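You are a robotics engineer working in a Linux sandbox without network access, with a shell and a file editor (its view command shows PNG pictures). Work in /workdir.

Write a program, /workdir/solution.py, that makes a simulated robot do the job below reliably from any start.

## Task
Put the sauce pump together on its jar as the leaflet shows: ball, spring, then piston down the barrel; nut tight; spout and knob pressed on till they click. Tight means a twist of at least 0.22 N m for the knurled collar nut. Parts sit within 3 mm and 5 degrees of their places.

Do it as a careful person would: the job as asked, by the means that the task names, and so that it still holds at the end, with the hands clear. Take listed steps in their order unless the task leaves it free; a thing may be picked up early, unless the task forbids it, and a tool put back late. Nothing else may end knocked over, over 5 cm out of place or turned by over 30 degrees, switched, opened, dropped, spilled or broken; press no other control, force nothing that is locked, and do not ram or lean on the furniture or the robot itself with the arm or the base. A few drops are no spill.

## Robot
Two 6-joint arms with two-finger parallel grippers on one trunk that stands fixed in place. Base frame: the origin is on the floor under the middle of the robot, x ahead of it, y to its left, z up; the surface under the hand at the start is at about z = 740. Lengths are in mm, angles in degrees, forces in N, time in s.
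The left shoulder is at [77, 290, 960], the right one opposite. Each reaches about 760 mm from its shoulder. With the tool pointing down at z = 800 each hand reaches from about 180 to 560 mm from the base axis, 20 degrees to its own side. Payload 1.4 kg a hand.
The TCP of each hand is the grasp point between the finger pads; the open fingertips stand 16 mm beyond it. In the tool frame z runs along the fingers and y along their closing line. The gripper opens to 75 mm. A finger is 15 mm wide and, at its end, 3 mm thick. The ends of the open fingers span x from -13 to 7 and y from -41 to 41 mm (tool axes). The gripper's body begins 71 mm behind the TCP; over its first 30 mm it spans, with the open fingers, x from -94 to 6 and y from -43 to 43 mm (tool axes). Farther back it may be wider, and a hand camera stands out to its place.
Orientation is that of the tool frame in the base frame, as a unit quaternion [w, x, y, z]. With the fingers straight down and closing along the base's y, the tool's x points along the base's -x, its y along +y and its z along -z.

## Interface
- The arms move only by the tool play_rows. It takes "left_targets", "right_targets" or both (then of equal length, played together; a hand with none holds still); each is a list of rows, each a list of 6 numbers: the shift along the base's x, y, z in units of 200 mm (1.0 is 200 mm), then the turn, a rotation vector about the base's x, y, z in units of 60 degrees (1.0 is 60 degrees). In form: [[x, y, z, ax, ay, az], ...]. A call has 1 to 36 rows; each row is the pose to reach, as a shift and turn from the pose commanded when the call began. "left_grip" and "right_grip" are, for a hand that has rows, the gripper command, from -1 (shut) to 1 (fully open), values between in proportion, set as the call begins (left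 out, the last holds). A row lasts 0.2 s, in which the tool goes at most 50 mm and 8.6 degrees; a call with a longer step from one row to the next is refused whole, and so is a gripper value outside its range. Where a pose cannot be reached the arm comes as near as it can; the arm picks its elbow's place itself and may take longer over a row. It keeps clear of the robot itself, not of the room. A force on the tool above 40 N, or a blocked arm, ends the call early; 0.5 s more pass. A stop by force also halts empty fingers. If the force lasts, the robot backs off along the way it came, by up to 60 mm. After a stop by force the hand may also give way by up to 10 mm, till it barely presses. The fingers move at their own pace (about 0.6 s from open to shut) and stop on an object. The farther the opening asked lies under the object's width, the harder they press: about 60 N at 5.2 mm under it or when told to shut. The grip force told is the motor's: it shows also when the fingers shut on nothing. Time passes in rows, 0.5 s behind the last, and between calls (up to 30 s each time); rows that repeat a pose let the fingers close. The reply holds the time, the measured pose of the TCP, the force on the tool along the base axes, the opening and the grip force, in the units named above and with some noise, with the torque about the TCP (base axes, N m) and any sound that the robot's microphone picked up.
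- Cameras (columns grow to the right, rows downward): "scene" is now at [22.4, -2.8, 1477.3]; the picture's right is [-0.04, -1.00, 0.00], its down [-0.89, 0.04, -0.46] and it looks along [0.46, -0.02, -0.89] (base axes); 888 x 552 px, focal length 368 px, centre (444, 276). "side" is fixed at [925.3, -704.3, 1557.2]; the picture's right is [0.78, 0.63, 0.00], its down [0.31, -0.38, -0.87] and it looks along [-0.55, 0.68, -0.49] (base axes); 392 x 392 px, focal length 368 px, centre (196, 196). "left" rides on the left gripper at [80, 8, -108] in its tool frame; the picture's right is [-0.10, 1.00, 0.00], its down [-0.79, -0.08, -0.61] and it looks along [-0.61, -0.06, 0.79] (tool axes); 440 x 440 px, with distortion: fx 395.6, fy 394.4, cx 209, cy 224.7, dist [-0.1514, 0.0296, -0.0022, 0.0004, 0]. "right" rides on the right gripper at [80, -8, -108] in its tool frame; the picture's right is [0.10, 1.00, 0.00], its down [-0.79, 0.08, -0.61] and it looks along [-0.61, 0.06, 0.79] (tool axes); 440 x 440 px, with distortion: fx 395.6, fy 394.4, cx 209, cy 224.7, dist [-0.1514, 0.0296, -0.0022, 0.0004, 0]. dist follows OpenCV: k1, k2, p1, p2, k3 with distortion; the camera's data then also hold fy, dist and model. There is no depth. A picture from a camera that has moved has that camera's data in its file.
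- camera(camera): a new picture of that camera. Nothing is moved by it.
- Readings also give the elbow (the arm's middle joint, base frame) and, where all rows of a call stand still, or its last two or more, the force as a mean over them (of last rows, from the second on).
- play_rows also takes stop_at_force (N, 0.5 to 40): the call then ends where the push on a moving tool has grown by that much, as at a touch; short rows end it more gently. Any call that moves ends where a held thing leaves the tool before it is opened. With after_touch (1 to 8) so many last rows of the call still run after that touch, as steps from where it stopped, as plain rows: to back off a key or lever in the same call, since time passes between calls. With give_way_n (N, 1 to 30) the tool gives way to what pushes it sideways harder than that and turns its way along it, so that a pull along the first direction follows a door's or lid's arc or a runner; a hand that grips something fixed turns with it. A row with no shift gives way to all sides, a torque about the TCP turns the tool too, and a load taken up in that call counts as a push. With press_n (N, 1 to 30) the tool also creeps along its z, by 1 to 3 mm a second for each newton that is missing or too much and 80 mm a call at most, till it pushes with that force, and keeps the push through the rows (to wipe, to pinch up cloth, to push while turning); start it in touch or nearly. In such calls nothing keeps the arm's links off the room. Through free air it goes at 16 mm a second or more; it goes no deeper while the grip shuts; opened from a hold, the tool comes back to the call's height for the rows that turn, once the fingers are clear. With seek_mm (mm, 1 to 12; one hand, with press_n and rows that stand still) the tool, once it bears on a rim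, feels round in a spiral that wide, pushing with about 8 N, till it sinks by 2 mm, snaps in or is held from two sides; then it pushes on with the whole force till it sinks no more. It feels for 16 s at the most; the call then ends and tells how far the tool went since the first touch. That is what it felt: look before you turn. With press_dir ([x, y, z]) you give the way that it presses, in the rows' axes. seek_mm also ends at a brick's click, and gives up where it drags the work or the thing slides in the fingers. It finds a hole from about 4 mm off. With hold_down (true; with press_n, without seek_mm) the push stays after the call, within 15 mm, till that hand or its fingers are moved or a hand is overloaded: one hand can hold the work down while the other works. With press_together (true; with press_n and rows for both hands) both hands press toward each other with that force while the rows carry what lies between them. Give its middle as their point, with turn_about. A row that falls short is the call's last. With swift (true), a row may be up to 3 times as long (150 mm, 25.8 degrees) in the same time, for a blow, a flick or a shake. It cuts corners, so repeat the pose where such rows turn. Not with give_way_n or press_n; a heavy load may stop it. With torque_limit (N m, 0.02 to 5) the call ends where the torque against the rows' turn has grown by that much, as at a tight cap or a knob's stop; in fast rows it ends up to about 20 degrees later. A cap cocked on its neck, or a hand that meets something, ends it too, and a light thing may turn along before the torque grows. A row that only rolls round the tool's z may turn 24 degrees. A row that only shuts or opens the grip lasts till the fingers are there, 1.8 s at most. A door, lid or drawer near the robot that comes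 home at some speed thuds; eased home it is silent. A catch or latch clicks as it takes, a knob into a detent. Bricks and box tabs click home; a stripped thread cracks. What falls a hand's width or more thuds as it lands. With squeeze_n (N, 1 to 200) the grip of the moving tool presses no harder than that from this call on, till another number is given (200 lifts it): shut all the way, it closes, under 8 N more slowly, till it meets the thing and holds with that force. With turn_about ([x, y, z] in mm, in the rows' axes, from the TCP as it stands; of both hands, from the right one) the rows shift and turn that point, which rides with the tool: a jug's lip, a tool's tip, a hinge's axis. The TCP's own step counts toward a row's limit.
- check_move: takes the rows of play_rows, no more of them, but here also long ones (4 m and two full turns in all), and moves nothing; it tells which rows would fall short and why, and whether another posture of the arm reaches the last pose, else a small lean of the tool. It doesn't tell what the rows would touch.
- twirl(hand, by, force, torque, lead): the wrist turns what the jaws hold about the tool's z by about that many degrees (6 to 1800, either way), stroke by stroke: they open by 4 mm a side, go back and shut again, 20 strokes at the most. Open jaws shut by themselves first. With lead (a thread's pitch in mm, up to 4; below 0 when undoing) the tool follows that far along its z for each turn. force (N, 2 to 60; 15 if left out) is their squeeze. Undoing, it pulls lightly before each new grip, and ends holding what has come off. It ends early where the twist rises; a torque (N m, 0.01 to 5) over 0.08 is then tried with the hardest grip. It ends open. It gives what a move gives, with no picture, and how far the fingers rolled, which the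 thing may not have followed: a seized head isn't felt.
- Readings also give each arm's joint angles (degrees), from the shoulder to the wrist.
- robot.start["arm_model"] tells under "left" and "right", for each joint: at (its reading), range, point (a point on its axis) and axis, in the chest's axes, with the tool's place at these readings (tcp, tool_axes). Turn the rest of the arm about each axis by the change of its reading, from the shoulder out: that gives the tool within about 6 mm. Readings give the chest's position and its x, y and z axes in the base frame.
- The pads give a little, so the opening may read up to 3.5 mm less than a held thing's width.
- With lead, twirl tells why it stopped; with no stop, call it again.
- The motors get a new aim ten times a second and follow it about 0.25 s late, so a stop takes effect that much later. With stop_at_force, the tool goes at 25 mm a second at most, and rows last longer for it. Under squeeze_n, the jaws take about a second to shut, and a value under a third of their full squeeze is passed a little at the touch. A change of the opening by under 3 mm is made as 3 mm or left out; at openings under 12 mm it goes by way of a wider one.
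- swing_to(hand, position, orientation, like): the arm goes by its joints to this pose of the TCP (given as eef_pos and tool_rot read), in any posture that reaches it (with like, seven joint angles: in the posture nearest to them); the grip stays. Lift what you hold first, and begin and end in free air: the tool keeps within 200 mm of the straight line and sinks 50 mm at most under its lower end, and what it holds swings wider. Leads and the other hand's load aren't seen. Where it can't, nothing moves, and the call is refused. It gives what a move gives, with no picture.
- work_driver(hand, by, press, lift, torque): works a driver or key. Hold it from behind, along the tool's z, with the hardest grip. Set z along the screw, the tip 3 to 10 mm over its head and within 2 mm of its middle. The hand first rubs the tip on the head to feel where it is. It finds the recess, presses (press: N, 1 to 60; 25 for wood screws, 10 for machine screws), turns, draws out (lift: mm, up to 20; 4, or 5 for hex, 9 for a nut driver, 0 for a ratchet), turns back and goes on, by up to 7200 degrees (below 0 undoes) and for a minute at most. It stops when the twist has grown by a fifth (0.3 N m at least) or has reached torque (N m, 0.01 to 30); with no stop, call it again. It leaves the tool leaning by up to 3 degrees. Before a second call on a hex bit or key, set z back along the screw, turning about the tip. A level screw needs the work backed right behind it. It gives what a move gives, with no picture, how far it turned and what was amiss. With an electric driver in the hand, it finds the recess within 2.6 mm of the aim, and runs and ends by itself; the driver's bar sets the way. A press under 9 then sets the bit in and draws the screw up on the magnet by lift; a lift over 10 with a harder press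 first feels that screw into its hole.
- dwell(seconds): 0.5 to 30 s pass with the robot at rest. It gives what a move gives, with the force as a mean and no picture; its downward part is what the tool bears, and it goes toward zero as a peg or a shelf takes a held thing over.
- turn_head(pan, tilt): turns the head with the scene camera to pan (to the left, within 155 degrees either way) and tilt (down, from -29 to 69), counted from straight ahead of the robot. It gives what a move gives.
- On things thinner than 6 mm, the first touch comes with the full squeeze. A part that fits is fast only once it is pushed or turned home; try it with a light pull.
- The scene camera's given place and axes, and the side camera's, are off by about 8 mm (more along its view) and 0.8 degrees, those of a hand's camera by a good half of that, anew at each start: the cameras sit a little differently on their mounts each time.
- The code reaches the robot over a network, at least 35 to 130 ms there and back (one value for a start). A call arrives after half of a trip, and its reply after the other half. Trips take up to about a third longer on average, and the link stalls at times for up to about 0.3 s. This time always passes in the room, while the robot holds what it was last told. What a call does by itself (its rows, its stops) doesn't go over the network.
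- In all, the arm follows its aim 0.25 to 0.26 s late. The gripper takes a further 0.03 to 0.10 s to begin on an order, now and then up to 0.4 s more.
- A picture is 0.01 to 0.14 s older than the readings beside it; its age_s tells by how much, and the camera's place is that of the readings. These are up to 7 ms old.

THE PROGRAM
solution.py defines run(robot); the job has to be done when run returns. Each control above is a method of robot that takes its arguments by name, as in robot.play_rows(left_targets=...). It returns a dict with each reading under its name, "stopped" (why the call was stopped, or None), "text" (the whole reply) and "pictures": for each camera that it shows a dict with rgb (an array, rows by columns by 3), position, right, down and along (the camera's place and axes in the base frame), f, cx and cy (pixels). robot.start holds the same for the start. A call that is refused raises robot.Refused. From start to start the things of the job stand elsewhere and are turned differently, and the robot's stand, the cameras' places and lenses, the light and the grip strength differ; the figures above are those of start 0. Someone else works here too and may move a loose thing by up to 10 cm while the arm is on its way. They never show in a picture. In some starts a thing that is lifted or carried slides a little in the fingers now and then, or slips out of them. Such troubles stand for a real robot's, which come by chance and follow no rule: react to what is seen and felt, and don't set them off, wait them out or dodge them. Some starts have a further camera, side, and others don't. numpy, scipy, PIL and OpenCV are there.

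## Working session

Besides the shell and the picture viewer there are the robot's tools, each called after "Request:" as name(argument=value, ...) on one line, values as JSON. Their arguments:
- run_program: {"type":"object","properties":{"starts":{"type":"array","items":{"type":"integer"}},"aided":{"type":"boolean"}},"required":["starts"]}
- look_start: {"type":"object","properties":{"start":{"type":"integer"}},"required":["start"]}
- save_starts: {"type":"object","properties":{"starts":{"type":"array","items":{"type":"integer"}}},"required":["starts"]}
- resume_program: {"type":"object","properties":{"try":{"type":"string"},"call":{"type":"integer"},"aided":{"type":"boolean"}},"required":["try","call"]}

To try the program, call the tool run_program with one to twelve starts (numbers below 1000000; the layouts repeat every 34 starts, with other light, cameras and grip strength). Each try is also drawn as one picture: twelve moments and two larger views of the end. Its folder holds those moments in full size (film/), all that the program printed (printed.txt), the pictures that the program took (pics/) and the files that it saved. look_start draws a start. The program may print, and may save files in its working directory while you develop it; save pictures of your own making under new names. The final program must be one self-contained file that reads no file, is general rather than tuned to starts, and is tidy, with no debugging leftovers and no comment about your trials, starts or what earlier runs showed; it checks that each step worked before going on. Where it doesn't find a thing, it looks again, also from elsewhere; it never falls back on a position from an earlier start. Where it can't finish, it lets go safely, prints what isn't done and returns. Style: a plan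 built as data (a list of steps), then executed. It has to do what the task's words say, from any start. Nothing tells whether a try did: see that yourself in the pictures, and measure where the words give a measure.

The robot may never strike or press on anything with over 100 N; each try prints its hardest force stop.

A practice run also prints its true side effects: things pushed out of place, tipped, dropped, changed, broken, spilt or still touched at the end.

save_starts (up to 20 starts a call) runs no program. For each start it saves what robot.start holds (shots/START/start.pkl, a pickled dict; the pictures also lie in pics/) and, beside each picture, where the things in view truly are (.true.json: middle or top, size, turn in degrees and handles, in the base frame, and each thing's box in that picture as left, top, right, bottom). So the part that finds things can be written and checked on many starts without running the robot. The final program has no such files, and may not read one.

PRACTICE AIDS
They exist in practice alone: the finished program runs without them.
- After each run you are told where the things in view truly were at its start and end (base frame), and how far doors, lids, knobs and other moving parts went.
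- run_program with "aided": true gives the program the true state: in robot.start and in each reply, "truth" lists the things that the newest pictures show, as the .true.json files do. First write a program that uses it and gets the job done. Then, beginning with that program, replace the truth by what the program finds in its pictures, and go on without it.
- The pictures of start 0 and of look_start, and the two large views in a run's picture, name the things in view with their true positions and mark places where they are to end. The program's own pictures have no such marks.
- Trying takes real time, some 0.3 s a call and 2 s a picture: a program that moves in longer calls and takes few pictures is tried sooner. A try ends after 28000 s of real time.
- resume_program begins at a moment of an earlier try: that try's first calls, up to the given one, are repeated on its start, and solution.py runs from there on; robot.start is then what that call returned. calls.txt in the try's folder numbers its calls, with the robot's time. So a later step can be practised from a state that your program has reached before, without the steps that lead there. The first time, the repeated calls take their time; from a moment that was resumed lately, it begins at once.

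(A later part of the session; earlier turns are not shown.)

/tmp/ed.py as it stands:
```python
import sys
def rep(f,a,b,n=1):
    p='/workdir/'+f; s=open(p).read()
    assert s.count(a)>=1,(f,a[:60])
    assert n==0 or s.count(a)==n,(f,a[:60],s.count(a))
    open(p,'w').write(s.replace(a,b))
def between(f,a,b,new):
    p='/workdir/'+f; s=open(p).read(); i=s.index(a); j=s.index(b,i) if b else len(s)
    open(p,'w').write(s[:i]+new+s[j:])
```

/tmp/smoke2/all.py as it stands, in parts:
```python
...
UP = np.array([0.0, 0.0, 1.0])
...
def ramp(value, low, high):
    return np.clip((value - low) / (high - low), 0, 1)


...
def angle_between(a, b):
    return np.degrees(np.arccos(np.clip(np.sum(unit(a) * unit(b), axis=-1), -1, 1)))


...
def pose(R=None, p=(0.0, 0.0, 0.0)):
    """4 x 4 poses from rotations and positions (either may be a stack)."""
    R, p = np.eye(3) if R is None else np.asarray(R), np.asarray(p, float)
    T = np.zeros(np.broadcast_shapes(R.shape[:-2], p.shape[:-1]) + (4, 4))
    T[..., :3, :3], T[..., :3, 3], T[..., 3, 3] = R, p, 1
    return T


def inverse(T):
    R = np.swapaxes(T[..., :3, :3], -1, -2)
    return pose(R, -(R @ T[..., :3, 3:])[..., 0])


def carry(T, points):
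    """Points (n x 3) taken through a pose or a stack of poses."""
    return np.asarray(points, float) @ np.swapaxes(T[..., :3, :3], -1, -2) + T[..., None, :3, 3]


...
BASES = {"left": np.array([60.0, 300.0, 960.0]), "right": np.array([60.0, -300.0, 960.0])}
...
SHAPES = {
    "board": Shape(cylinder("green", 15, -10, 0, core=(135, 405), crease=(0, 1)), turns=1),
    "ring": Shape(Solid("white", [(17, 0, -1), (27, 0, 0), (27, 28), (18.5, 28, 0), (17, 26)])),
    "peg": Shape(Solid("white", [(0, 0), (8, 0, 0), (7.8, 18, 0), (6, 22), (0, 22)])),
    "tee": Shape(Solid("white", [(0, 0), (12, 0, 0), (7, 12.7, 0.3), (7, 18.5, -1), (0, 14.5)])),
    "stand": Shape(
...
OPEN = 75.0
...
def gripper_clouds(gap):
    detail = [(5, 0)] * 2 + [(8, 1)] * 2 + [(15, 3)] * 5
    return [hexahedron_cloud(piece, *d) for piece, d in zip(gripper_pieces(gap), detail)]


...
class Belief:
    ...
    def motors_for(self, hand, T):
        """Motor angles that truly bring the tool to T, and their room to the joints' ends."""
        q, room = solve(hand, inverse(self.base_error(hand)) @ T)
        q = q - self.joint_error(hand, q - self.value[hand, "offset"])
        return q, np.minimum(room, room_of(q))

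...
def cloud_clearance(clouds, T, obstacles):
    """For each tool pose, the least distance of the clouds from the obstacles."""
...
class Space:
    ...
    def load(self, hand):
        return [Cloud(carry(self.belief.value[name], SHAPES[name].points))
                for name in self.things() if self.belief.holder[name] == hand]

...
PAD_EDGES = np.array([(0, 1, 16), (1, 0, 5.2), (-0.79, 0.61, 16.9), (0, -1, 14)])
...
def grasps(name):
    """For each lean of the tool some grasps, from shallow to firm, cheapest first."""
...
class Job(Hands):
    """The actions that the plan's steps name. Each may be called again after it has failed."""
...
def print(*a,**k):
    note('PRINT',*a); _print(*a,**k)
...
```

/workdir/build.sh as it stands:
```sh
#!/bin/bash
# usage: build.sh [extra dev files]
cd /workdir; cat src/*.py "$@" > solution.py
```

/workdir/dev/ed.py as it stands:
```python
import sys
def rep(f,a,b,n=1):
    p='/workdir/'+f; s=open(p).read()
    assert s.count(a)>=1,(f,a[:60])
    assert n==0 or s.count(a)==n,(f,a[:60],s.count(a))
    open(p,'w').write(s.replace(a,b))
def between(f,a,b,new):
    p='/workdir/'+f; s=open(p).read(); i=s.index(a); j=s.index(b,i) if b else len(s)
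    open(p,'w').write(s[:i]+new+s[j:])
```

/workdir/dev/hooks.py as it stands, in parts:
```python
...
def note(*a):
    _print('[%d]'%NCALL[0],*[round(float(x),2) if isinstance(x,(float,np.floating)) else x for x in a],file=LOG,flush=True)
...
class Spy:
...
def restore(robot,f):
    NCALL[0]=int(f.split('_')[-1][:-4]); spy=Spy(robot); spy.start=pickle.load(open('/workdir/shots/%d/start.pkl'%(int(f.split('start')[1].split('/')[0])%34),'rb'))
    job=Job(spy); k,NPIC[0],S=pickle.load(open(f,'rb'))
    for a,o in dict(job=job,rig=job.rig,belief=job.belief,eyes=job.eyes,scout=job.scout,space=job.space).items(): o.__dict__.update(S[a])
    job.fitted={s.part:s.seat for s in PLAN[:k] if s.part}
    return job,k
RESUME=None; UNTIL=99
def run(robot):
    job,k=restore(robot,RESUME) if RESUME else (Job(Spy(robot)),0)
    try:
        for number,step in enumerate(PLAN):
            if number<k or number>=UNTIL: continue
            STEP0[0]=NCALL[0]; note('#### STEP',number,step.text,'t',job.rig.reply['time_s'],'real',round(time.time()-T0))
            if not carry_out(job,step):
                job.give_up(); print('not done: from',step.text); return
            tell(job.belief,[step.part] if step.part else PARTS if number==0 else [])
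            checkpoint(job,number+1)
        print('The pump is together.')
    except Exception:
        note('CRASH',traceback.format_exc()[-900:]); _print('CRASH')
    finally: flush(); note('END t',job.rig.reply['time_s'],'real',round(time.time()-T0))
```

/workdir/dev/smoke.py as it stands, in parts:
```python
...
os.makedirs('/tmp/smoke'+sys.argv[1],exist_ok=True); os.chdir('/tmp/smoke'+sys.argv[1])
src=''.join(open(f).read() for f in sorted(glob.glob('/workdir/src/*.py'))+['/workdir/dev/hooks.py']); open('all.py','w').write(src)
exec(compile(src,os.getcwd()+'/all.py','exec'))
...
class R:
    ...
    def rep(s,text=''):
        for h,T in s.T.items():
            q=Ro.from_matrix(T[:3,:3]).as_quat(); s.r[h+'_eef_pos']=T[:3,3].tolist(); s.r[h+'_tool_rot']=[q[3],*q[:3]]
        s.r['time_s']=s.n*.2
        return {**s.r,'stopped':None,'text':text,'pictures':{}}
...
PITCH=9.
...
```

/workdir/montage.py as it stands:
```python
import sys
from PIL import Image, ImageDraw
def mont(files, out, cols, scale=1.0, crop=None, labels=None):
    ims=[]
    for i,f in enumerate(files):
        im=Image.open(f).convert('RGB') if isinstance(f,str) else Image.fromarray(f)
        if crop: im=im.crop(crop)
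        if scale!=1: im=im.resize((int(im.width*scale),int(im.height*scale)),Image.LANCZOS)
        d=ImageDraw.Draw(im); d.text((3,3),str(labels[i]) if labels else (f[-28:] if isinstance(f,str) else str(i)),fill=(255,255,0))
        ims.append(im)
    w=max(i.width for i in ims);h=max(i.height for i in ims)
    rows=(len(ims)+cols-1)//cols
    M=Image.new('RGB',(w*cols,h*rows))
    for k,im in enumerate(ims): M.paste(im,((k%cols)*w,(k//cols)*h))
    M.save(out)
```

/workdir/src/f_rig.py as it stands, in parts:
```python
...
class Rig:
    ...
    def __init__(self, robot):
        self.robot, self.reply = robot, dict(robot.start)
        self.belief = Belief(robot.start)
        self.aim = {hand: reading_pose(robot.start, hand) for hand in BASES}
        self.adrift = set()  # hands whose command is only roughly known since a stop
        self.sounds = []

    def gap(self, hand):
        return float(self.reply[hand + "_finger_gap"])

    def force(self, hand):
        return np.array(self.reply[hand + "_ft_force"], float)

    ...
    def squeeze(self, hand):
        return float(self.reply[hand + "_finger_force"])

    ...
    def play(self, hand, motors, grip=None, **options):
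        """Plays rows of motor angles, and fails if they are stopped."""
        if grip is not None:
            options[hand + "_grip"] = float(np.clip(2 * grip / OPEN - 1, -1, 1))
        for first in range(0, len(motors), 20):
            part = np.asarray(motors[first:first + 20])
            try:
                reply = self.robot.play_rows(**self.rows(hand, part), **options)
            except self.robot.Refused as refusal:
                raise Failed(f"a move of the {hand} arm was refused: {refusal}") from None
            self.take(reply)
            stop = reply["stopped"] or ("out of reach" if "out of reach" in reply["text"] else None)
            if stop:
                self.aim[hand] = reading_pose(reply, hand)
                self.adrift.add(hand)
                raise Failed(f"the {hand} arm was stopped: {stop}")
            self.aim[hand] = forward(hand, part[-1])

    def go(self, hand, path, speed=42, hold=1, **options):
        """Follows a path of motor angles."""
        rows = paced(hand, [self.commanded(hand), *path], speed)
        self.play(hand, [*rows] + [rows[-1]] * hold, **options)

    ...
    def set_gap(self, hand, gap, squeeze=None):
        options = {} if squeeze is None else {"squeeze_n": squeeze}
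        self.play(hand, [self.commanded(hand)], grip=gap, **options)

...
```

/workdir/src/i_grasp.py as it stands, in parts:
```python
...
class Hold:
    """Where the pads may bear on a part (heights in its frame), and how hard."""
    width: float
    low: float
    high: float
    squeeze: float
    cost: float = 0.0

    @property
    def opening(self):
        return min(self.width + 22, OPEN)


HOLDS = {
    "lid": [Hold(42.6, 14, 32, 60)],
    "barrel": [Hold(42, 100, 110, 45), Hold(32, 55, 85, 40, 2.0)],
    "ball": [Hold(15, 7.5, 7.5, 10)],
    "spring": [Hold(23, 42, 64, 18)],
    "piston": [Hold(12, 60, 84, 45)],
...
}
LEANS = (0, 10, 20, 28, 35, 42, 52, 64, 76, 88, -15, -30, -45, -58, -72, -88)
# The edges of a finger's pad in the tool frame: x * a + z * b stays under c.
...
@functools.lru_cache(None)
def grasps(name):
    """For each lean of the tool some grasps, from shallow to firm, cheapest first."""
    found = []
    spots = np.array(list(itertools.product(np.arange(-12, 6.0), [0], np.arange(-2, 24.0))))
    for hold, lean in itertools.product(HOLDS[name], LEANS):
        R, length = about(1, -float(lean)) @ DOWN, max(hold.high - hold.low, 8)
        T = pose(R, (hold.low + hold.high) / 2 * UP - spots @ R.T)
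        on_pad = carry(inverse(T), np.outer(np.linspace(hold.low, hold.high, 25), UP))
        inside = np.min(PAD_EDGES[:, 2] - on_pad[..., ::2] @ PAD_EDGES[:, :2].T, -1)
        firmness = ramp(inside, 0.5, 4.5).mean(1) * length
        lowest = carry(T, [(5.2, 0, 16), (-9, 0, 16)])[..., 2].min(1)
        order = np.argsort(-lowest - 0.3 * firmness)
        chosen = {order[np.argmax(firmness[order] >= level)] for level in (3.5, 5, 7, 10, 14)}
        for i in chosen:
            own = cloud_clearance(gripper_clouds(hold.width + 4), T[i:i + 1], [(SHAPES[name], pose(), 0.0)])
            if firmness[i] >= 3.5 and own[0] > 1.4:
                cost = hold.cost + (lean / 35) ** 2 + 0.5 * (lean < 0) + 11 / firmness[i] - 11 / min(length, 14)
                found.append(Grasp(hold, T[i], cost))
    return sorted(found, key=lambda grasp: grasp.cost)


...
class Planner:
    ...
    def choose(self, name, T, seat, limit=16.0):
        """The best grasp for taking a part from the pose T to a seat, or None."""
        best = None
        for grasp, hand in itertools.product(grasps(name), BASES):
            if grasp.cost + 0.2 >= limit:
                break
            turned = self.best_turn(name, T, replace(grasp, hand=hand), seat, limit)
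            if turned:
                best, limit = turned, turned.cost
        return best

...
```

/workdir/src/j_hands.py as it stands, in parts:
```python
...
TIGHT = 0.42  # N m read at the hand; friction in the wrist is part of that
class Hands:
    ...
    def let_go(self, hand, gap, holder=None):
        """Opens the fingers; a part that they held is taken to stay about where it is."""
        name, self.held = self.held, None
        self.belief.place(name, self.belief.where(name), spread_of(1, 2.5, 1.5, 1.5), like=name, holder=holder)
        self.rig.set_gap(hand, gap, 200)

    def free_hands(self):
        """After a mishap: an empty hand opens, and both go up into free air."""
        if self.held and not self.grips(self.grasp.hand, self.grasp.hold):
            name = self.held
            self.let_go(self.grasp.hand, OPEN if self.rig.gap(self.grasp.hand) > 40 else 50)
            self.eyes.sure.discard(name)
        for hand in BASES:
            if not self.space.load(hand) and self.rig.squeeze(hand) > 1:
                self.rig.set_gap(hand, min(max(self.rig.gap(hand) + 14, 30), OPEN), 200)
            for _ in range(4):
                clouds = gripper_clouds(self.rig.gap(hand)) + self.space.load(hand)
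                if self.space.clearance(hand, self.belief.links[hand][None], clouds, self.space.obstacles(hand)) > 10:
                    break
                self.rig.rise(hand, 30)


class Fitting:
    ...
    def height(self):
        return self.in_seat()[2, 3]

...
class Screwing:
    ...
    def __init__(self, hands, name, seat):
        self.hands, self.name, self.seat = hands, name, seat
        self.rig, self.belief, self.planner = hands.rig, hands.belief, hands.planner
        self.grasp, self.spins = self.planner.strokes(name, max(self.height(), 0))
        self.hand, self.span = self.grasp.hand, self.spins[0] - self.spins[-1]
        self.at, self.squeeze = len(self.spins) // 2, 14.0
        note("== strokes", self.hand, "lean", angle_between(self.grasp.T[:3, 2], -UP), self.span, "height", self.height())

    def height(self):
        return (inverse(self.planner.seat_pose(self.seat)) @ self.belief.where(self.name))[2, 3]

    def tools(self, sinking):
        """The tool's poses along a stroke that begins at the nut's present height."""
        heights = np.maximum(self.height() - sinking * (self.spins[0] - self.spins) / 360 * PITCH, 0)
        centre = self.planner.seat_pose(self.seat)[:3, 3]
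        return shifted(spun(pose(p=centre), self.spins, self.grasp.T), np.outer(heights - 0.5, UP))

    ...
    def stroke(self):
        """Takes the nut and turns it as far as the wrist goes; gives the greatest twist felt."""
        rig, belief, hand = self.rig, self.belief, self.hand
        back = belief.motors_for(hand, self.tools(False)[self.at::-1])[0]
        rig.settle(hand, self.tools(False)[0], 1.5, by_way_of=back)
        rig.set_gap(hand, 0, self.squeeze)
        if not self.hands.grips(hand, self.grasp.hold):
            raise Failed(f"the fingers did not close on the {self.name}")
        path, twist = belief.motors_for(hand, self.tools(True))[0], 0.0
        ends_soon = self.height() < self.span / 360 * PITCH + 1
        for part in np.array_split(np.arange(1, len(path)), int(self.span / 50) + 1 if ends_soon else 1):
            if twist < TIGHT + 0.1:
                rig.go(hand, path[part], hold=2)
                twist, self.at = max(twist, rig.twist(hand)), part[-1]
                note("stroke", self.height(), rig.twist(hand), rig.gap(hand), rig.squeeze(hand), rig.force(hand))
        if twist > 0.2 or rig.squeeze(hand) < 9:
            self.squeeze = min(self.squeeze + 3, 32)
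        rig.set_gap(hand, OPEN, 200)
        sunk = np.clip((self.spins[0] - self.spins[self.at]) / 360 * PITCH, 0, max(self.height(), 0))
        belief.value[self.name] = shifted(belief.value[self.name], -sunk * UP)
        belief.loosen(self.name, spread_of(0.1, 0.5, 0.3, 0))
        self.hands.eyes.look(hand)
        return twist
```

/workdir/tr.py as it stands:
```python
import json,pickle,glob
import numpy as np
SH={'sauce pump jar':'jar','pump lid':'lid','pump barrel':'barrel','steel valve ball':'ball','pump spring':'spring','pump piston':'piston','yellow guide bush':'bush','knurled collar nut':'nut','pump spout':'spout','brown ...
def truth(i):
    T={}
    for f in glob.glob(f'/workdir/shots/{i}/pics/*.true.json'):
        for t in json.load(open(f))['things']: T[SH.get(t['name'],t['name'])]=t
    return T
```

```bash
cd /workdir; cat /tmp/top.txt | head -40; grep -E 'STEP|END' runs/022_start4/log.txt | cut -c1-90; sed -n '/STEP 8/,$p' runs/022_start4/log.txt | grep -vE ' pic |REPLY' | cut -c1-150
```

```text
  370 root       0 -20       0      0      0 I   0.0   0.0   0:00.03 kworker/0+
  445 root      20   0    1396   1056    956 S   0.0   0.0   0:02.81 memfd:sea+
  446 agent     20   0    6232   5260   3760 S   0.0   0.1   0:00.54 bash
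 3682 root      20   0       0      0      0 I   0.0   0.0   0:00.10 kworker/u+
 4280 root      20   0       0      0      0 I   0.0   0.0   0:00.44 kworker/0+
 4391 root      20   0       0      0      0 I   0.0   0.0   0:00.46 kworker/1+
 4549 root      20   0       0      0      0 I   0.0   0.0   0:00.07 kworker/u+
 4550 root      20   0       0      0      0 I   0.0   0.0   0:00.00 kworker/0+
 4560 root      20   0       0      0      0 I   0.0   0.0   0:00.00 kworker/1+
 4980 agent     20   0    5260   4192   3680 S   0.0   0.1   0:00.00 sh
 4992 root      20   0       0      0      0 I   0.0   0.0   0:00.00 kworker/0+
 4999 root      20   0       0      0      0 I   0.0   0.0   0:00.00 kworker/1+
 5003 agent     20   0    5260   4176   3668 S   0.0   0.1   0:00.00 sh
 5005 agent     20   0    7696   3184   2804 S   0.0   0.1   0:00.00 timeout
 5007 agent     20   0    5260   4208   3696 S   0.0   0.1   0:00.00 sh
 5008 agent     20   0    7696   3168   2788 S   0.0   0.1   0:00.00 timeout
 5020 agent     20   0    5260   4108   3596 S   0.0   0.1   0:00.00 sh
 5021 agent     20   0    7696   3244   2864 S   0.0   0.1   0:00.00 timeout
 5023 agent     20   0    5260   4156   3648 S   0.0   0.1   0:00.00 sh
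 5024 agent     20   0    7696   3220   2840 S   0.0   0.1   0:00.00 timeout
 5030 root      20   0       0      0      0 I   0.0   0.0   0:00.00 kworker/u+
 5031 agent     20   0    8452   5784   3508 R   0.0   0.1   0:00.00 top
 5032 agent     20   0    7696   3308   2912 S   0.0   0.1   0:00.00 tail
 5033 agent     20   0    7696   3364   2976 S   0.0   0.1   0:00.00 cut

USER       PID %CPU %MEM    VSZ   RSS TTY      STAT START   TIME COMMAND
root         1  0.3  0.4  71564 17640 ?        S<Ll 06:41   0:54 /process_api --firecracker-init --addr 0.0.0.0:2024 --max-ws-buffer-size 32768 --bloc
root      2812  0.3  0.0      0     0 ?        I    08:29   0:32 [kdamond.0]
[0] #### STEP 0 find the parts t 0.0 real 0
[51] #### STEP 1 lay the lid on the jar t 85.6 real 112
[87] #### STEP 2 hang the barrel in the lid t 141.7 real 194
[126] #### STEP 3 put the ball down the barrel t 210.1 real 295
[160] #### STEP 4 put the spring down the barrel t 264.6 real 358
[205] #### STEP 5 put the piston down the barrel t 342.1 real 460
[240] #### STEP 6 slide the bush down the rod t 395.5 real 536
[282] #### STEP 7 set the nut on the lid's neck t 465.0 real 636
[325] #### STEP 8 screw the nut tight t 543.1 real 743
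[463] #### STEP 9 press the spout on, over the label t 843.2 real 1179
[498] #### STEP 10 press the knob on t 899.0 real 1278
[541] #### STEP 11 take the hands away t 972.8 real 1397
[547] END t 987.2 real 1408
[325] #### STEP 8 screw the nut tight t 543.1 real 743
[325] == strokes left lean 20.0 156.0 height 9.4
[339] stroke 9.42 0.06 55.2 14.0 [-2.8 -0.9 -0.6]
[346] stroke 7.88 0.04 55.4 15.0 [-3.3 -0.9  0.4]
[354] stroke 6.5 0.04 55.4 9.7 [-1.5  0.5 -0.4]
[361] stroke 5.24 0.05 54.5 14.6 [-4.   0.5  0. ]
[368] stroke 3.93 0.06 53.9 13.8 [-2.  -0.2  0. ]
[375] stroke 2.66 0.06 54.9 14.1 [-1.6  0.1 -1.4]
[381] stroke 1.43 0.09 55.4 14.5 [ 1.2 -0.1  1.5]
[382] stroke 1.43 0.05 55.4 14.7 [-1.1 -1.  -1.2]
[383] stroke 1.43 0.06 55.4 14.4 [-2.3  0.7 -1.7]
[384] stroke 1.43 0.27 55.4 14.3 [-3.7 -0.4  0. ]
[390] stroke 0.08 0.29 54.9 13.8 [ 3.2 -1.4 -0.7]
[391] stroke 0.08 0.05 45.5 12.2 [ 5.9 -1.1 -0.9]
[392] PRINT screw the nut tight: the left arm was stopped: stopped in row 5 (left hand): the held thing left the tool; the commanded pose is now the m
[394] == strokes left lean 20.0 150.0 height 0.08
[404] stroke 0.2 0.26 54.5 11.3 [ 1.6 -1.  -1.9]
[405] stroke 0.2 0.11 44.1 8.8 [ 1.1 -0.5 -1.9]
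[406] PRINT screw the nut tight: the left arm was stopped: stopped in row 5 (left hand): the held thing left the tool; the commanded pose is now the m
[408] == strokes left lean 20.0 150.0 height 0.2
[419] stroke 0.25 0.26 54.2 11.1 [-3.4  0.8  0.4]
[420] stroke 0.25 0.02 43.5 11.9 [ 3.1 -1.5 -1.2]
[421] PRINT screw the nut tight: the left arm was stopped: stopped in row 5 (left hand): the held thing left the tool; the commanded pose is now the m
[424] == strokes left lean 20.0 150.0 height 0.25
[434] stroke 0.3 0.3 54.0 12.1 [ 2.9 -1.2  0.1]
[435] PRINT screw the nut tight: the left arm was stopped: stopped in row 7 (left hand): the held thing left the tool; the commanded pose is now the m
[438] == strokes left lean 20.0 150.0 height 0.3
[448] stroke 0.33 0.27 54.6 11.2 [ 2.4 -0.8 -0.2]
[449] stroke 0.33 0.09 43.0 10.0 [ 1.  -0.8 -1.4]
[450] PRINT screw the nut tight: the left arm was stopped: stopped in row 5 (left hand): the held thing left the tool; the commanded pose is now the m
[452] == strokes left lean 20.0 150.0 height 0.33
[460] stroke 0.36 0.52 55.3 16.0 [ 3.2 -1.3  0.7]
[463] tight 0.33
[463] TRUTH nut [465.0, 185.0, 898.0] [883.0, 914.0] yaw -39.0 tilt 0 belief [468.7 182.5 898.6] 883.11 144.77 0.19
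[463] #### STEP 9 press the spout on, over the label t 843.2 real 1179
[464] == spout left 2.74 lean 35.0 w 26 to piston
[472] at grasp spout [ 0.6  0.1  0.2 -0.1  0.3 -0.1]
[473] gap 24.5 52.1
[475] in hand [-1.3  0.1  2.6 -1.1 -1.4 -0.7] 24.5
[482] in hand [ 1.4 -0.1  0.6 -0.7 -0.  -0.1] 24.5
[482] miss [-0.8 -7.3 21.  -0.7  1.7 -1.4]
[486] in hand [ 0.9 -0.1 -0.1 -0.5 -0.  -0.2] 24.5
[486] miss [ 0.2  0.1  1.4 -0.5  0.1 -0.2]
[487] entry [-0.1  0.7  9.5 -0.   1.  -0.2] [-1.3  0.2  0.5] drop 0.0
[488] down [-0.3  1.1  1.  -0.1 -0.1  0. ] [ 1.4 -1.3  3.3]
[489] press 6 [ 0.5 -0.2 -0.8 -0.3  0.3 -0. ] [ 0.2 -0.4  4.9]
[490] press 10 [ 1.6 -0.9 -2.  -0.5  0.5  0. ] [-0.4  0.1  8.3]
[491] press 14 [ 2.1 -1.7 -3.2 -0.6  0.9 -0.1] [-0.5  0.3 12.4]
[492] press 18 [ 2.1 -2.9 -4.5 -0.6  1.3 -0.1] [ 0.9  0.7 15. ]
[493] press 23 [ 2.9 -3.2 -6.8 -0.7  1.5 -0.3] [-0.8  0.5 19.1]
[494] pressed [ 0.3 -0.   0.  -0.1  0.3  0.1] [ 0.3 -0.6  0.1]
[498] seated spout [ 0.6 -0.2 -0.   0.2  0.1  0.3]
[498] TRUTH spout [465.0, 142.0, 971.0] [950.0, 992.0] yaw 0.0 tilt 1 belief [468.8 141.5 971.3] 952.55 -0.41 0.46
[498] #### STEP 10 press the knob on t 899.0 real 1278
[499] == knob left 1.73 lean 20.0 w 35.8 to spout
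[510] at grasp knob [ 0.5 -0.1 -0.3 -0.   0.  -0.1]
[511] gap 34.9 52.3
[513] in hand [ 0.9 -0.2 -0.6  0.   0.5 -0.1] 34.9
[521] in hand [ 1.1 -0.1 -1.2  0.1  0.  -0.1] 34.9
[521] miss [ 0.8 -2.8 19.4  0.6  1.6 -0.1]
[527] in hand [ 1.1 -0.1 -1.1  0.1  0.2 -0.1] 34.9
[527] miss [1.4 0.6 0.4 0.  0.6 0.2]
[531] in hand [ 1.2 -0.1 -1.3  0.2  0.2 -0.2] 34.9
[531] miss [ 0.6 -0.4 -0.   0.   0.6  0.1]
[532] entry [  0.8   0.    0.6   0.2   1.9 144. ] [-6.6  0.3 -3.5] drop 0.0
[533] press 6 [ -0.8  -1.5  -0.5   0.2   0.8 144.1] [ 0.9 -0.2  8. ]
[534] press 10 [ -0.8  -2.2  -1.7   0.2   0.9 144.1] [-1.7  1.4  9.2]
[535] press 14 [ -0.7  -2.2  -2.7   0.1   1.  144.1] [-0.2  0.9 11.6]
[536] press 18 [ -1.   -3.7  -4.7   0.3   1.5 144.1] [-1.8  0.5 14.7]
[537] pressed [ -0.4  -1.8  -0.    0.    0.8 144.1] [-2.6  1.4 -1. ]
[541] seated knob [ -0.9  -0.5  -0.4   0.4   1.1 144.1]
[541] TRUTH knob [465.0, 186.0, 993.0] [982.0, 1003.0] yaw 100.0 tilt 0 belief [468.9 183.4 992.3] 982.46 143.19 0.22
[541] #### STEP 11 take the hands away t 972.8 real 1397
[547] PRINT The pump is together.
[547] END t 987.2 real 1408
```

View /workdir/runs/022_start4/film.png

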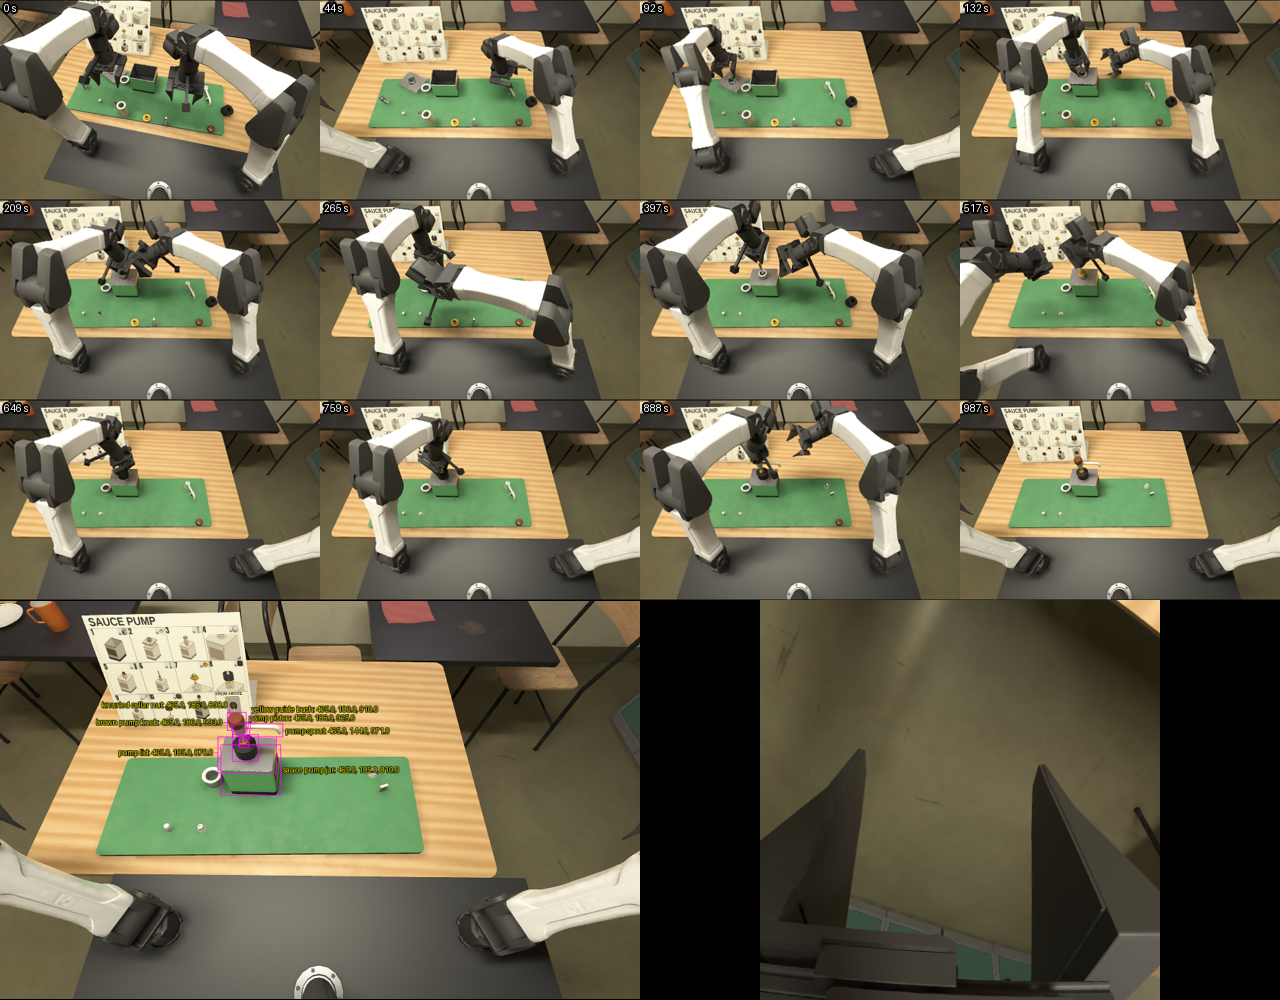

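```bash
cd /workdir && grep TRUTH runs/022_start4/log.txt | cut -c1-130 | tail -12; for s in 2 12; do sed -n '/STEP 8/,$p' runs/022_start$s/log.txt | grep -vE ' pic |REPLY' | cut -c1-100 | sed -n '2,14p;$p' ; done; tail -22 runs/022_start12/calls.txt | cut -c1-200
```

```text
[51] TRUTH barrel [267.0, 243.0, 805.0] [750.0, 860.0] yaw -125.0 tilt 0 belief [271.4 242.2 804.9] 750.01 90.04 0.02
[51] TRUTH spout [450.0, -170.0, 779.0] [758.0, 799.0] yaw -69.0 tilt 0 belief [ 454.4 -171.2  780.6] 760.4 -69.21 1.75
[51] TRUTH spring [377.0, 509.0, 782.0] [750.0, 814.0] yaw -80.0 tilt 0 belief [383.3 508.2 781.6] 749.52 89.99 0.0
[51] TRUTH ball [310.0, 312.0, 772.0] [765.0, 780.0] yaw -89.0 tilt 0 belief [315.7 310.8 772.1] 764.56 90.72 0.57
[87] TRUTH lid [465.0, 184.0, 878.0] [862.0, 894.0] yaw 180.0 tilt 0 belief [470.5 181.9 878. ] 862.0 179.22 0.11
[126] TRUTH barrel [465.0, 185.0, 849.0] [794.0, 904.0] yaw -108.0 tilt 0 belief [469.8 182.9 849.3] 794.44 107.36 0.36
[240] TRUTH piston [465.0, 184.0, 925.0] [882.0, 969.0] yaw 33.0 tilt 0 belief [470.4 183.  926. ] 882.53 130.83 0.13
[282] TRUTH bush [466.0, 185.0, 910.0] [898.0, 922.0] yaw 100.0 tilt 0 belief [470.4 183.2 910.3] 898.15 144.38 0.34
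[325] TRUTH nut [465.0, 186.0, 907.0] [892.0, 923.0] yaw -24.0 tilt 0 belief [469.1 182.3 907.6] 892.13 143.03 0.24
[463] TRUTH nut [465.0, 185.0, 898.0] [883.0, 914.0] yaw -39.0 tilt 0 belief [468.7 182.5 898.6] 883.11 144.77 0.19
[498] TRUTH spout [465.0, 142.0, 971.0] [950.0, 992.0] yaw 0.0 tilt 1 belief [468.8 141.5 971.3] 952.55 -0.41 0.46
[541] TRUTH knob [465.0, 186.0, 993.0] [982.0, 1003.0] yaw 100.0 tilt 0 belief [468.9 183.4 992.3] 982.46 143.19 0.22
[287] == strokes left lean 20.0 150.0 height 9.17
[297] stroke 9.1 0.07 55.1 16.1 [-1.4  0.2  0.2]
[304] stroke 7.76 0.05 54.7 16.0 [-2.   0.6 -0.6]
[312] stroke 6.58 0.06 54.7 15.8 [-1.4  0.6 -0.1]
[320] stroke 5.31 0.08 54.7 16.1 [-2.5  0.   0.1]
[327] stroke 4.08 0.05 54.3 15.7 [-0.5  1.1  0. ]
[335] stroke 2.86 0.04 54.0 14.2 [-1.3  1.2 -0.7]
[341] stroke 1.56 0.11 54.0 14.7 [-0.8  1.2  0.7]
[342] stroke 1.56 0.09 54.0 14.5 [-0.3 -0.2  1.1]
[343] stroke 1.56 0.02 54.0 14.5 [0.7 0.3 0.9]
[344] stroke 1.56 0.03 54.0 14.3 [-2.5 -0.4  0.5]
[350] stroke 0.4 0.17 54.0 16.2 [ 0.9 -1.5  1.7]
[351] stroke 0.4 0.19 54.0 10.0 [-0.4 -0.9 -0.4]
[440] END t 837.0 real 1178
[378] == strokes right lean 20.0 156.0 height 9.27
[387] stroke 9.25 0.08 54.8 14.8 [-0.5 -1.5  0.1]
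[394] stroke 7.71 0.07 53.8 14.9 [0.3 0.3 1. ]
[401] stroke 6.54 0.04 54.5 13.1 [-1.6 -1.6  0. ]
[408] stroke 5.31 0.03 55.2 14.6 [-1.3 -1.1  0.2]
[415] stroke 4.03 0.05 55.5 14.0 [-1.4 -1.8  0. ]
[422] stroke 2.68 0.05 55.5 14.9 [-1.4 -0.9  0.7]
[429] stroke 1.39 0.04 54.8 15.3 [1.  0.9 0.4]
[430] stroke 1.39 0.05 54.8 15.0 [1.4 2.3 0.8]
[431] stroke 1.39 0.05 54.8 14.7 [-1.8 -0.2  0.4]
[432] stroke 1.39 0.19 54.8 14.8 [-1.1 -3.  -0.6]
[439] stroke 0.07 0.32 53.8 13.5 [1.6 2.1 1.4]
[440] stroke 0.07 0.08 37.2 1.9 [-2.7 -2.4 -2.2]
[534] END t 1067.6 real 1520
513 1025.4 s play_rows
514 1028.0 s play_rows
515 1030.6 s play_rows
516 1031.5 s play_rows
517 1033.1 s play_rows
518 1034.7 s play_rows
519 1036.5 s play_rows
520 1036.6 s check_move
521 1038.6 s play_rows
522 1038.6 s camera
523 1044.3 s play_rows
524 1045.3 s play_rows
525 1047.8 s play_rows
526 1049.8 s play_rows
527 1052.9 s play_rows
528 1056.3 s play_rows
529 1057.8 s play_rows
530 1059.6 s play_rows
531 1061.4 s play_rows
532 1063.2 s play_rows
533 1063.2 s check_move
534 1067.6 s play_rows
```

```bash
cd /workdir && sed -n '1,/STEP 1 /p' runs/022_start4/log.txt | grep -E 'nut|TRUTH' | cut -c1-150;  sed -n '/STEP 7/,/STEP 8/p' runs/022_start4/log.txt | cut -c1-150
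```

```text
[6] find nut 4 0.88: 0.92/0.87/1.00
[6] pic 1 scene nut 0.92/1
[24] find nut 2 0.74: 0.88/0.79/1.00
[24] pic 6 right nut 0.88/0
[27] pic 7 right nut 0.84/5
[27] sure nut [ 388.  -280.7  763.5] 16.97
[51] TRUTH lid [510.0, 396.0, 766.0] [750.0, 782.0] yaw 153.0 tilt 0 belief [516.3 393.7 766. ] 750.0 152.6 0.0
[51] TRUTH nut [385.0, -278.0, 763.0] [739.0, 786.0] yaw -81.0 tilt 16 belief [ 388.4 -280.5  763.5] 748.63 79.05 16.99
[51] TRUTH bush [264.0, 128.0, 762.0] [750.0, 774.0] yaw 46.0 tilt 0 belief [268.7 127.1 762.1] 749.96 89.99 0.01
[51] TRUTH knob [269.0, -201.0, 760.0] [750.0, 770.0] yaw 47.0 tilt 0 belief [ 273.1 -202.9  759.8] 750.0 89.98 0.01
[51] TRUTH piston [255.0, 28.0, 793.0] [750.0, 837.0] yaw -8.0 tilt 0 belief [259.5  26.6 793.5] 750.01 90.01 0.01
[51] TRUTH barrel [267.0, 243.0, 805.0] [750.0, 860.0] yaw -125.0 tilt 0 belief [271.4 242.2 804.9] 750.01 90.04 0.02
[51] TRUTH spout [450.0, -170.0, 779.0] [758.0, 799.0] yaw -69.0 tilt 0 belief [ 454.4 -171.2  780.6] 760.4 -69.21 1.75
[51] TRUTH spring [377.0, 509.0, 782.0] [750.0, 814.0] yaw -80.0 tilt 0 belief [383.3 508.2 781.6] 749.52 89.99 0.0
[51] TRUTH ball [310.0, 312.0, 772.0] [765.0, 780.0] yaw -89.0 tilt 0 belief [315.7 310.8 772.1] 764.56 90.72 0.57
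[282] #### STEP 7 set the nut on the lid's neck t 465.0 real 636
[283] pic 79 scene jar 0.89/0 lid 0.88/2 board 0.93/1 nut 0.91/2 ring 0.92/0 barrel 0.83/8 bush 0.91/2 spout 0.89/1 knob 0.90/0 tee 0.87/1 peg 0.88/1
[283] == nut right 2.5 lean 52.0 w 55.8 to lid
[287] pic 80 right nut 0.88/6 spout 0.88/8
[289] pic 81 right nut 0.88/1
[292] at grasp nut [-0.3 -0.4  0.1 -0.3 -0.1  0. ]
[293] gap 55.2 34.7
[295] pic 82 right board 0.78/0 spout 0.89/2
[295] pic 82 right nut 0.90/1
[295] in hand [ 0.7 -0.1  0.2 -0.  -0.1  0. ] 55.0
[304] pic 83 right board 0.80/1 piston 0.89/1
[304] pic 83 right nut 0.92/1
[305] pic 84 left lid 0.85/7 board 0.89/1 barrel 0.87/2 bush 0.87/2 spout 0.84/7 piston 0.85/1
[305] in hand [ 0.6 -0.   0.9 -0.1  1.3  0.2] 54.5
[305] miss [ 2.6 -1.7 25.4 -0.8  1.3 -0.5]
[311] pic 85 right board 0.82/0 piston 0.88/0 leaflet 0.89/3
[311] pic 85 right nut 0.92/0
[312] pic 86 left lid 0.86/2 board 0.89/0 barrel 0.86/1 bush 0.89/1 spout 0.85/4 piston 0.86/0
[312] pic 86 left nut 0.92/2
[312] in hand [ 0.3  0.   1.4 -0.1  1.2  0.2] 54.5
[312] miss [ 0.7  1.   0.  -0.1  0.2 -0. ]
[318] pic 87 right board 0.83/0 piston 0.89/1 leaflet 0.92/3
[318] pic 87 right nut 0.94/2
[319] pic 88 left lid 0.87/1 board 0.89/1 barrel 0.86/1 bush 0.90/1 spout 0.85/4 piston 0.82/0
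[319] pic 88 left nut 0.92/4
[319] in hand [-0.3 -0.   2.1  0.   1.1  0.1] 53.8
[319] miss [ 0.9  0.3 -0.5 -0.6  0.1 -0. ]
[320] entry [ -0.3  -0.3  71.2   0.9  -0.5 -35.8] [-2.  -2.7 -1.3] drop 0.0
[321] down [ -0.6   0.6   0.    0.2  -0.3 -36. ] [1.2 1.  1.1]
[324] pic 89 right lid 0.71/7 nut 0.90/0 piston 0.84/2
[325] pic 90 left lid 0.85/2 nut 0.82/4 spout 0.81/3 piston 0.83/11
[325] seated nut [ -0.7   0.4   0.4  -0.3   0.1 -36.1]
[325] TRUTH nut [465.0, 186.0, 907.0] [892.0, 923.0] yaw -24.0 tilt 0 belief [469.1 182.3 907.6] 892.13 143.03 0.24
[325] #### STEP 8 screw the nut tight t 543.1 real 743
```

```bash
cd /workdir && cat > /tmp/g.py <<'E'
exec(open('/workdir/dev/lib.py').read())
for g in grasps('nut')[:14]:
    P=carry(inverse(g.T),np.outer(np.linspace(6,31,6),UP))
    inside=np.min(PAD_EDGES[:, 2] - P[..., ::2] @ PAD_EDGES[:, :2].T, -1)
    own=cloud_clearance(gripper_clouds(75),g.T[None],[(SHAPES['piston'],pose(p=[0,0,-.5]),0.)])
    print('%.2f lean %.0f'%(g.cost,angle_between(g.T[:3,2],-UP)),g.T[:3,3],'inside',inside,'rod',own)
E
python3 /tmp/g.py
```

```text
-0.05 lean 0 [-3.   0.  29.5] inside [-7.5 -2.5  2.5  7.5  8.2  8.2] rod [-4.75]
0.04 lean 10 [-0.93  0.   29.51] inside [-7.31 -2.39  2.54  4.63  5.5   6.37] rod [-6.]
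0.30 lean 0 [-2.   0.  34.5] inside [-12.5  -7.5  -2.5   2.5   7.2   7.2] rod [-2.33]
0.32 lean 20 [-3.16  0.   30.12] inside [-7.75 -3.05  1.65  5.06  6.77  8.48] rod [-3.25]
0.39 lean 10 [-1.79  0.   34.43] inside [-12.31  -7.39  -2.46   2.46   5.5    6.37] rod [-2.5]
0.60 lean 20 [-2.31  0.   33.62] inside [-10.75  -6.05  -1.35   3.06   4.77   6.48] rod [-0.93]
0.63 lean 28 [-4.75  0.   29.56] inside [-7.04 -2.62  1.79  5.37  7.72 10.07] rod [0.75]
0.68 lean 15 [-4.88  0.   31.2 ] inside [-7.07 -2.24  1.89  5.85  9.82  9.96] rod [-6.25]
0.74 lean 0 [-4.   0.  37.5] inside [-15.5 -10.5  -5.5  -0.5   4.5   9.2] rod [0.]
0.84 lean 10 [-1.33  0.   37.56] inside [-15.31 -10.39  -5.46  -0.54   4.39   5.37] rod [-0.69]
0.88 lean 28 [-4.39  0.   33.15] inside [-10.04  -5.62  -1.21   3.21   5.72   8.07] rod [1.96]
0.99 lean 35 [-6.06  0.   28.9 ] inside [-6.24 -2.14  1.95  5.63  8.5  10.95] rod [1.87]
1.00 lean 15 [-3.59  0.   36.03] inside [-12.07  -7.24  -2.41   2.41   6.77   9.96] rod [-1.5]
1.02 lean 20 [-2.4   0.   36.78] inside [-13.75  -9.05  -4.35   0.35   3.77   5.48] rod [2.23]
```

```bash
cd /workdir && cat > /tmp/e.py <<'E'
exec(open('/workdir/dev/ed.py').read())
rep('src/i_grasp.py','''    cost: float = 0.0

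    @property''','''    cost: float = 0.0
    inset: float = 0.0  # how much farther than usual from the pads' edges it has to sit

    @property''')
rep('src/i_grasp.py','''LEANS = (0,''','''TURNING_HOLD = Hold(55.8, 6, 31, 17, inset=3.5)
LEANS = (0,''')
rep('src/i_grasp.py','def grasps(name):','def grasps(name, *holds):')
rep('src/i_grasp.py','itertools.product(HOLDS[name], LEANS)','itertools.product(holds or HOLDS[name], LEANS)')
rep('src/i_grasp.py','ramp(inside, 0.5, 4.5)','ramp(inside - hold.inset, 0.5, 4.5)')
rep('src/i_grasp.py','''        for grasp, hand in itertools.product(grasps(name), BASES):
            if LONGEST''','''        for grasp, hand in itertools.product(grasps(name, TURNING_HOLD), BASES):
            if LONGEST''')
rep('src/j_hands.py','len(self.spins) // 2, 14.0','len(self.spins) // 2, self.grasp.hold.squeeze')
between('src/j_hands.py','        path, twist = belief.motors_for(hand, self.tools(True))[0], 0.0','        rig.set_gap(hand, OPEN, 200)\n        sunk','''        path, twists, self.at = belief.motors_for(hand, self.tools(True))[0], [0.0], 0
        free = np.sum(self.spins[0] - self.spins < (self.height() - 0.55) / PITCH * 360)
        while self.at < len(path) - 1 and twists[-1] < TIGHT and np.sum(np.array(twists) > 0.2) < 3:
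            end = max(self.at + 1, free - 1)
            rig.go(hand, path[self.at + 1:end + 1])
            twists.append(rig.twist(hand))
            self.at = end
        note("stroke", self.height(), np.array(twists) * 100, rig.gap(hand), rig.squeeze(hand), rig.force(hand))
        twist = max(twists)
        if twist > 0.2 or rig.squeeze(hand) < 11:
            self.squeeze = min(self.squeeze + 4, 36)
''')
rep('src/f_rig.py','''        if grip is not None:
''','''        if grip is not None:
            self.opening[hand] = grip or self.opening[hand]
''')
rep('src/f_rig.py','''        self.sounds = []
''','''        self.opening = {hand: OPEN for hand in BASES}  # before the fingers were last shut
        self.sounds = []
''')
rep('src/j_hands.py','''            if not self.space.load(hand) and self.rig.squeeze(hand) > 1:
                self.rig.set_gap(hand, min(max(self.rig.gap(hand) + 14, 30), OPEN), 200)
''','''            if not self.space.load(hand):
                self.rig.set_gap(hand, self.rig.opening[hand], 200)
''')
rep('src/j_hands.py','self.let_go(self.grasp.hand, OPEN if self.rig.gap(self.grasp.hand) > 40 else 50)','self.let_go(self.grasp.hand, self.grasp.hold.opening)')
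rep('dev/hooks.py',"    job,k=restore(robot,RESUME) if RESUME else (Job(Spy(robot)),0)\n","    res=RESUME and robot.start['time_s']>3\n    job,k=restore(robot,RESUME) if res else (Job(Spy(robot)),0)\n")
rep('dev/hooks.py',"number>=UNTIL:","number>=(UNTIL2 if res else UNTIL):")
rep('dev/hooks.py',"UNTIL=99","UNTIL=UNTIL2=99")
E
python3 /tmp/e.py; sed -i "s/grasps('nut')\[:14\]/grasps('nut',TURNING_HOLD)[:22]/" /tmp/g.py; python3 /tmp/g.py | awk '$NF+0>=0' | grep -v 'rod \[-'; for s in 2 12 4; do python3 dev/smoke.py $s | grep -o '== strokes[^;]*'; done; ls runs/022_start2/cp*
```

```text
0.95 lean 28 [-5.63  0.   29.1 ] inside [-7.04 -2.62  1.79  6.21  8.72 11.07] rod [0.94]
1.30 lean 35 [-6.88  0.   28.33] inside [-6.24 -2.14  1.95  6.05  9.5  10.16] rod [1.97]
1.41 lean 28 [-6.16  0.   32.21] inside [-10.04  -5.62  -1.21   3.21   7.62  10.07] rod [3.27]
1.43 lean 42 [-6.84  0.   23.11] inside [-1.29  2.18  5.53  8.87  9.88  9.5 ] rod [4.23]
1.54 lean 30 [-2.79  0.   31.66] inside [-7.85 -3.23  1.38  6.   10.45  7.95] rod [6.94]
1.64 lean 42 [-7.36  0.   26.67] inside [-4.29 -0.57  3.14  6.86  9.63  9.25] rod [7.78]
== strokes left lean 35.0 156.0 height 9.0
== strokes left lean 35.0 150.0 height 9.0
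== strokes left lean 35.0 150.0 height 9.0
runs/022_start2/cp01_41.pkl
runs/022_start2/cp02_80.pkl
runs/022_start2/cp03_110.pkl
runs/022_start2/cp04_142.pkl
runs/022_start2/cp05_180.pkl
runs/022_start2/cp06_225.pkl
runs/022_start2/cp07_256.pkl
runs/022_start2/cp08_287.pkl
```

```bash
cd /workdir && ./build.sh dev/hooks.py && echo "RESUME='/workdir/runs/022_start2/cp08_287.pkl'; UNTIL=1" >> solution.py
```

```text
(no output)
```

Request:
resume_program(try="022_start2", call=287, aided=true)

```text
start 2: the program ran to its end; ended at 1018 s after 240 calls; force stops 0; side effects: pump spout is still touched; picture: runs/023_start2/film.png
truly, at the start (base frame, mm): sauce pump jar middle [298.0, 121.0, 810.0], turned -17.0 degrees; pump lid middle [478.0, 456.0, 766.0], turned -99.0 degrees; pump barrel middle [220.0, 304.0, 805.0], turned -90.0 degrees; steel valve ball middle [278.0, 283.0, 772.0], turned -87.0 degrees; pump spring middle [328.0, 328.0, 782.0], turned -166.0 degrees; pump piston middle [373.0, -1.0, 793.0], turned 114.0 degrees; yellow guide bush middle [475.0, 149.0, 762.0], turned 178.0 degrees; knurled collar nut middle [257.0, -120.0, 765.0], turned 65.0 degrees; pump spout middle [431.0, -195.0, 779.0], turned -67.0 degrees; brown pump knob middle [335.0, -111.0, 760.0], turned -151.0 degrees; green pump board middle [365.0, 127.0, 759.0], turned -87.0 degrees; sauce pump leaflet middle [718.0, 399.0, 873.0], turned -77.0 degrees
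truly, at the end (base frame, mm): sauce pump jar middle [298.0, 121.0, 810.0], turned -17.0 degrees; pump lid middle [298.0, 121.0, 878.0], turned 163.0 degrees; pump barrel middle [297.0, 121.0, 849.0], turned -163.0 degrees; pump spring middle [297.0, 122.0, 850.0], turned 145.0 degrees; pump piston middle [297.0, 121.0, 925.0], turned 119.0 degrees; yellow guide bush middle [297.0, 121.0, 910.0], turned 178.0 degrees; knurled collar nut middle [298.0, 121.0, 898.0], turned 89.0 degrees; pump spout middle [282.0, 71.0, 993.0], turned -16.0 degrees; brown pump knob middle [335.0, -111.0, 760.0], turned -151.0 degrees; green pump board middle [365.0, 127.0, 759.0], turned -87.0 degrees
press the spout on, over the label: the spout did not go into its place
press the spout on, over the label: the spout did not go into its place
CRASH
```

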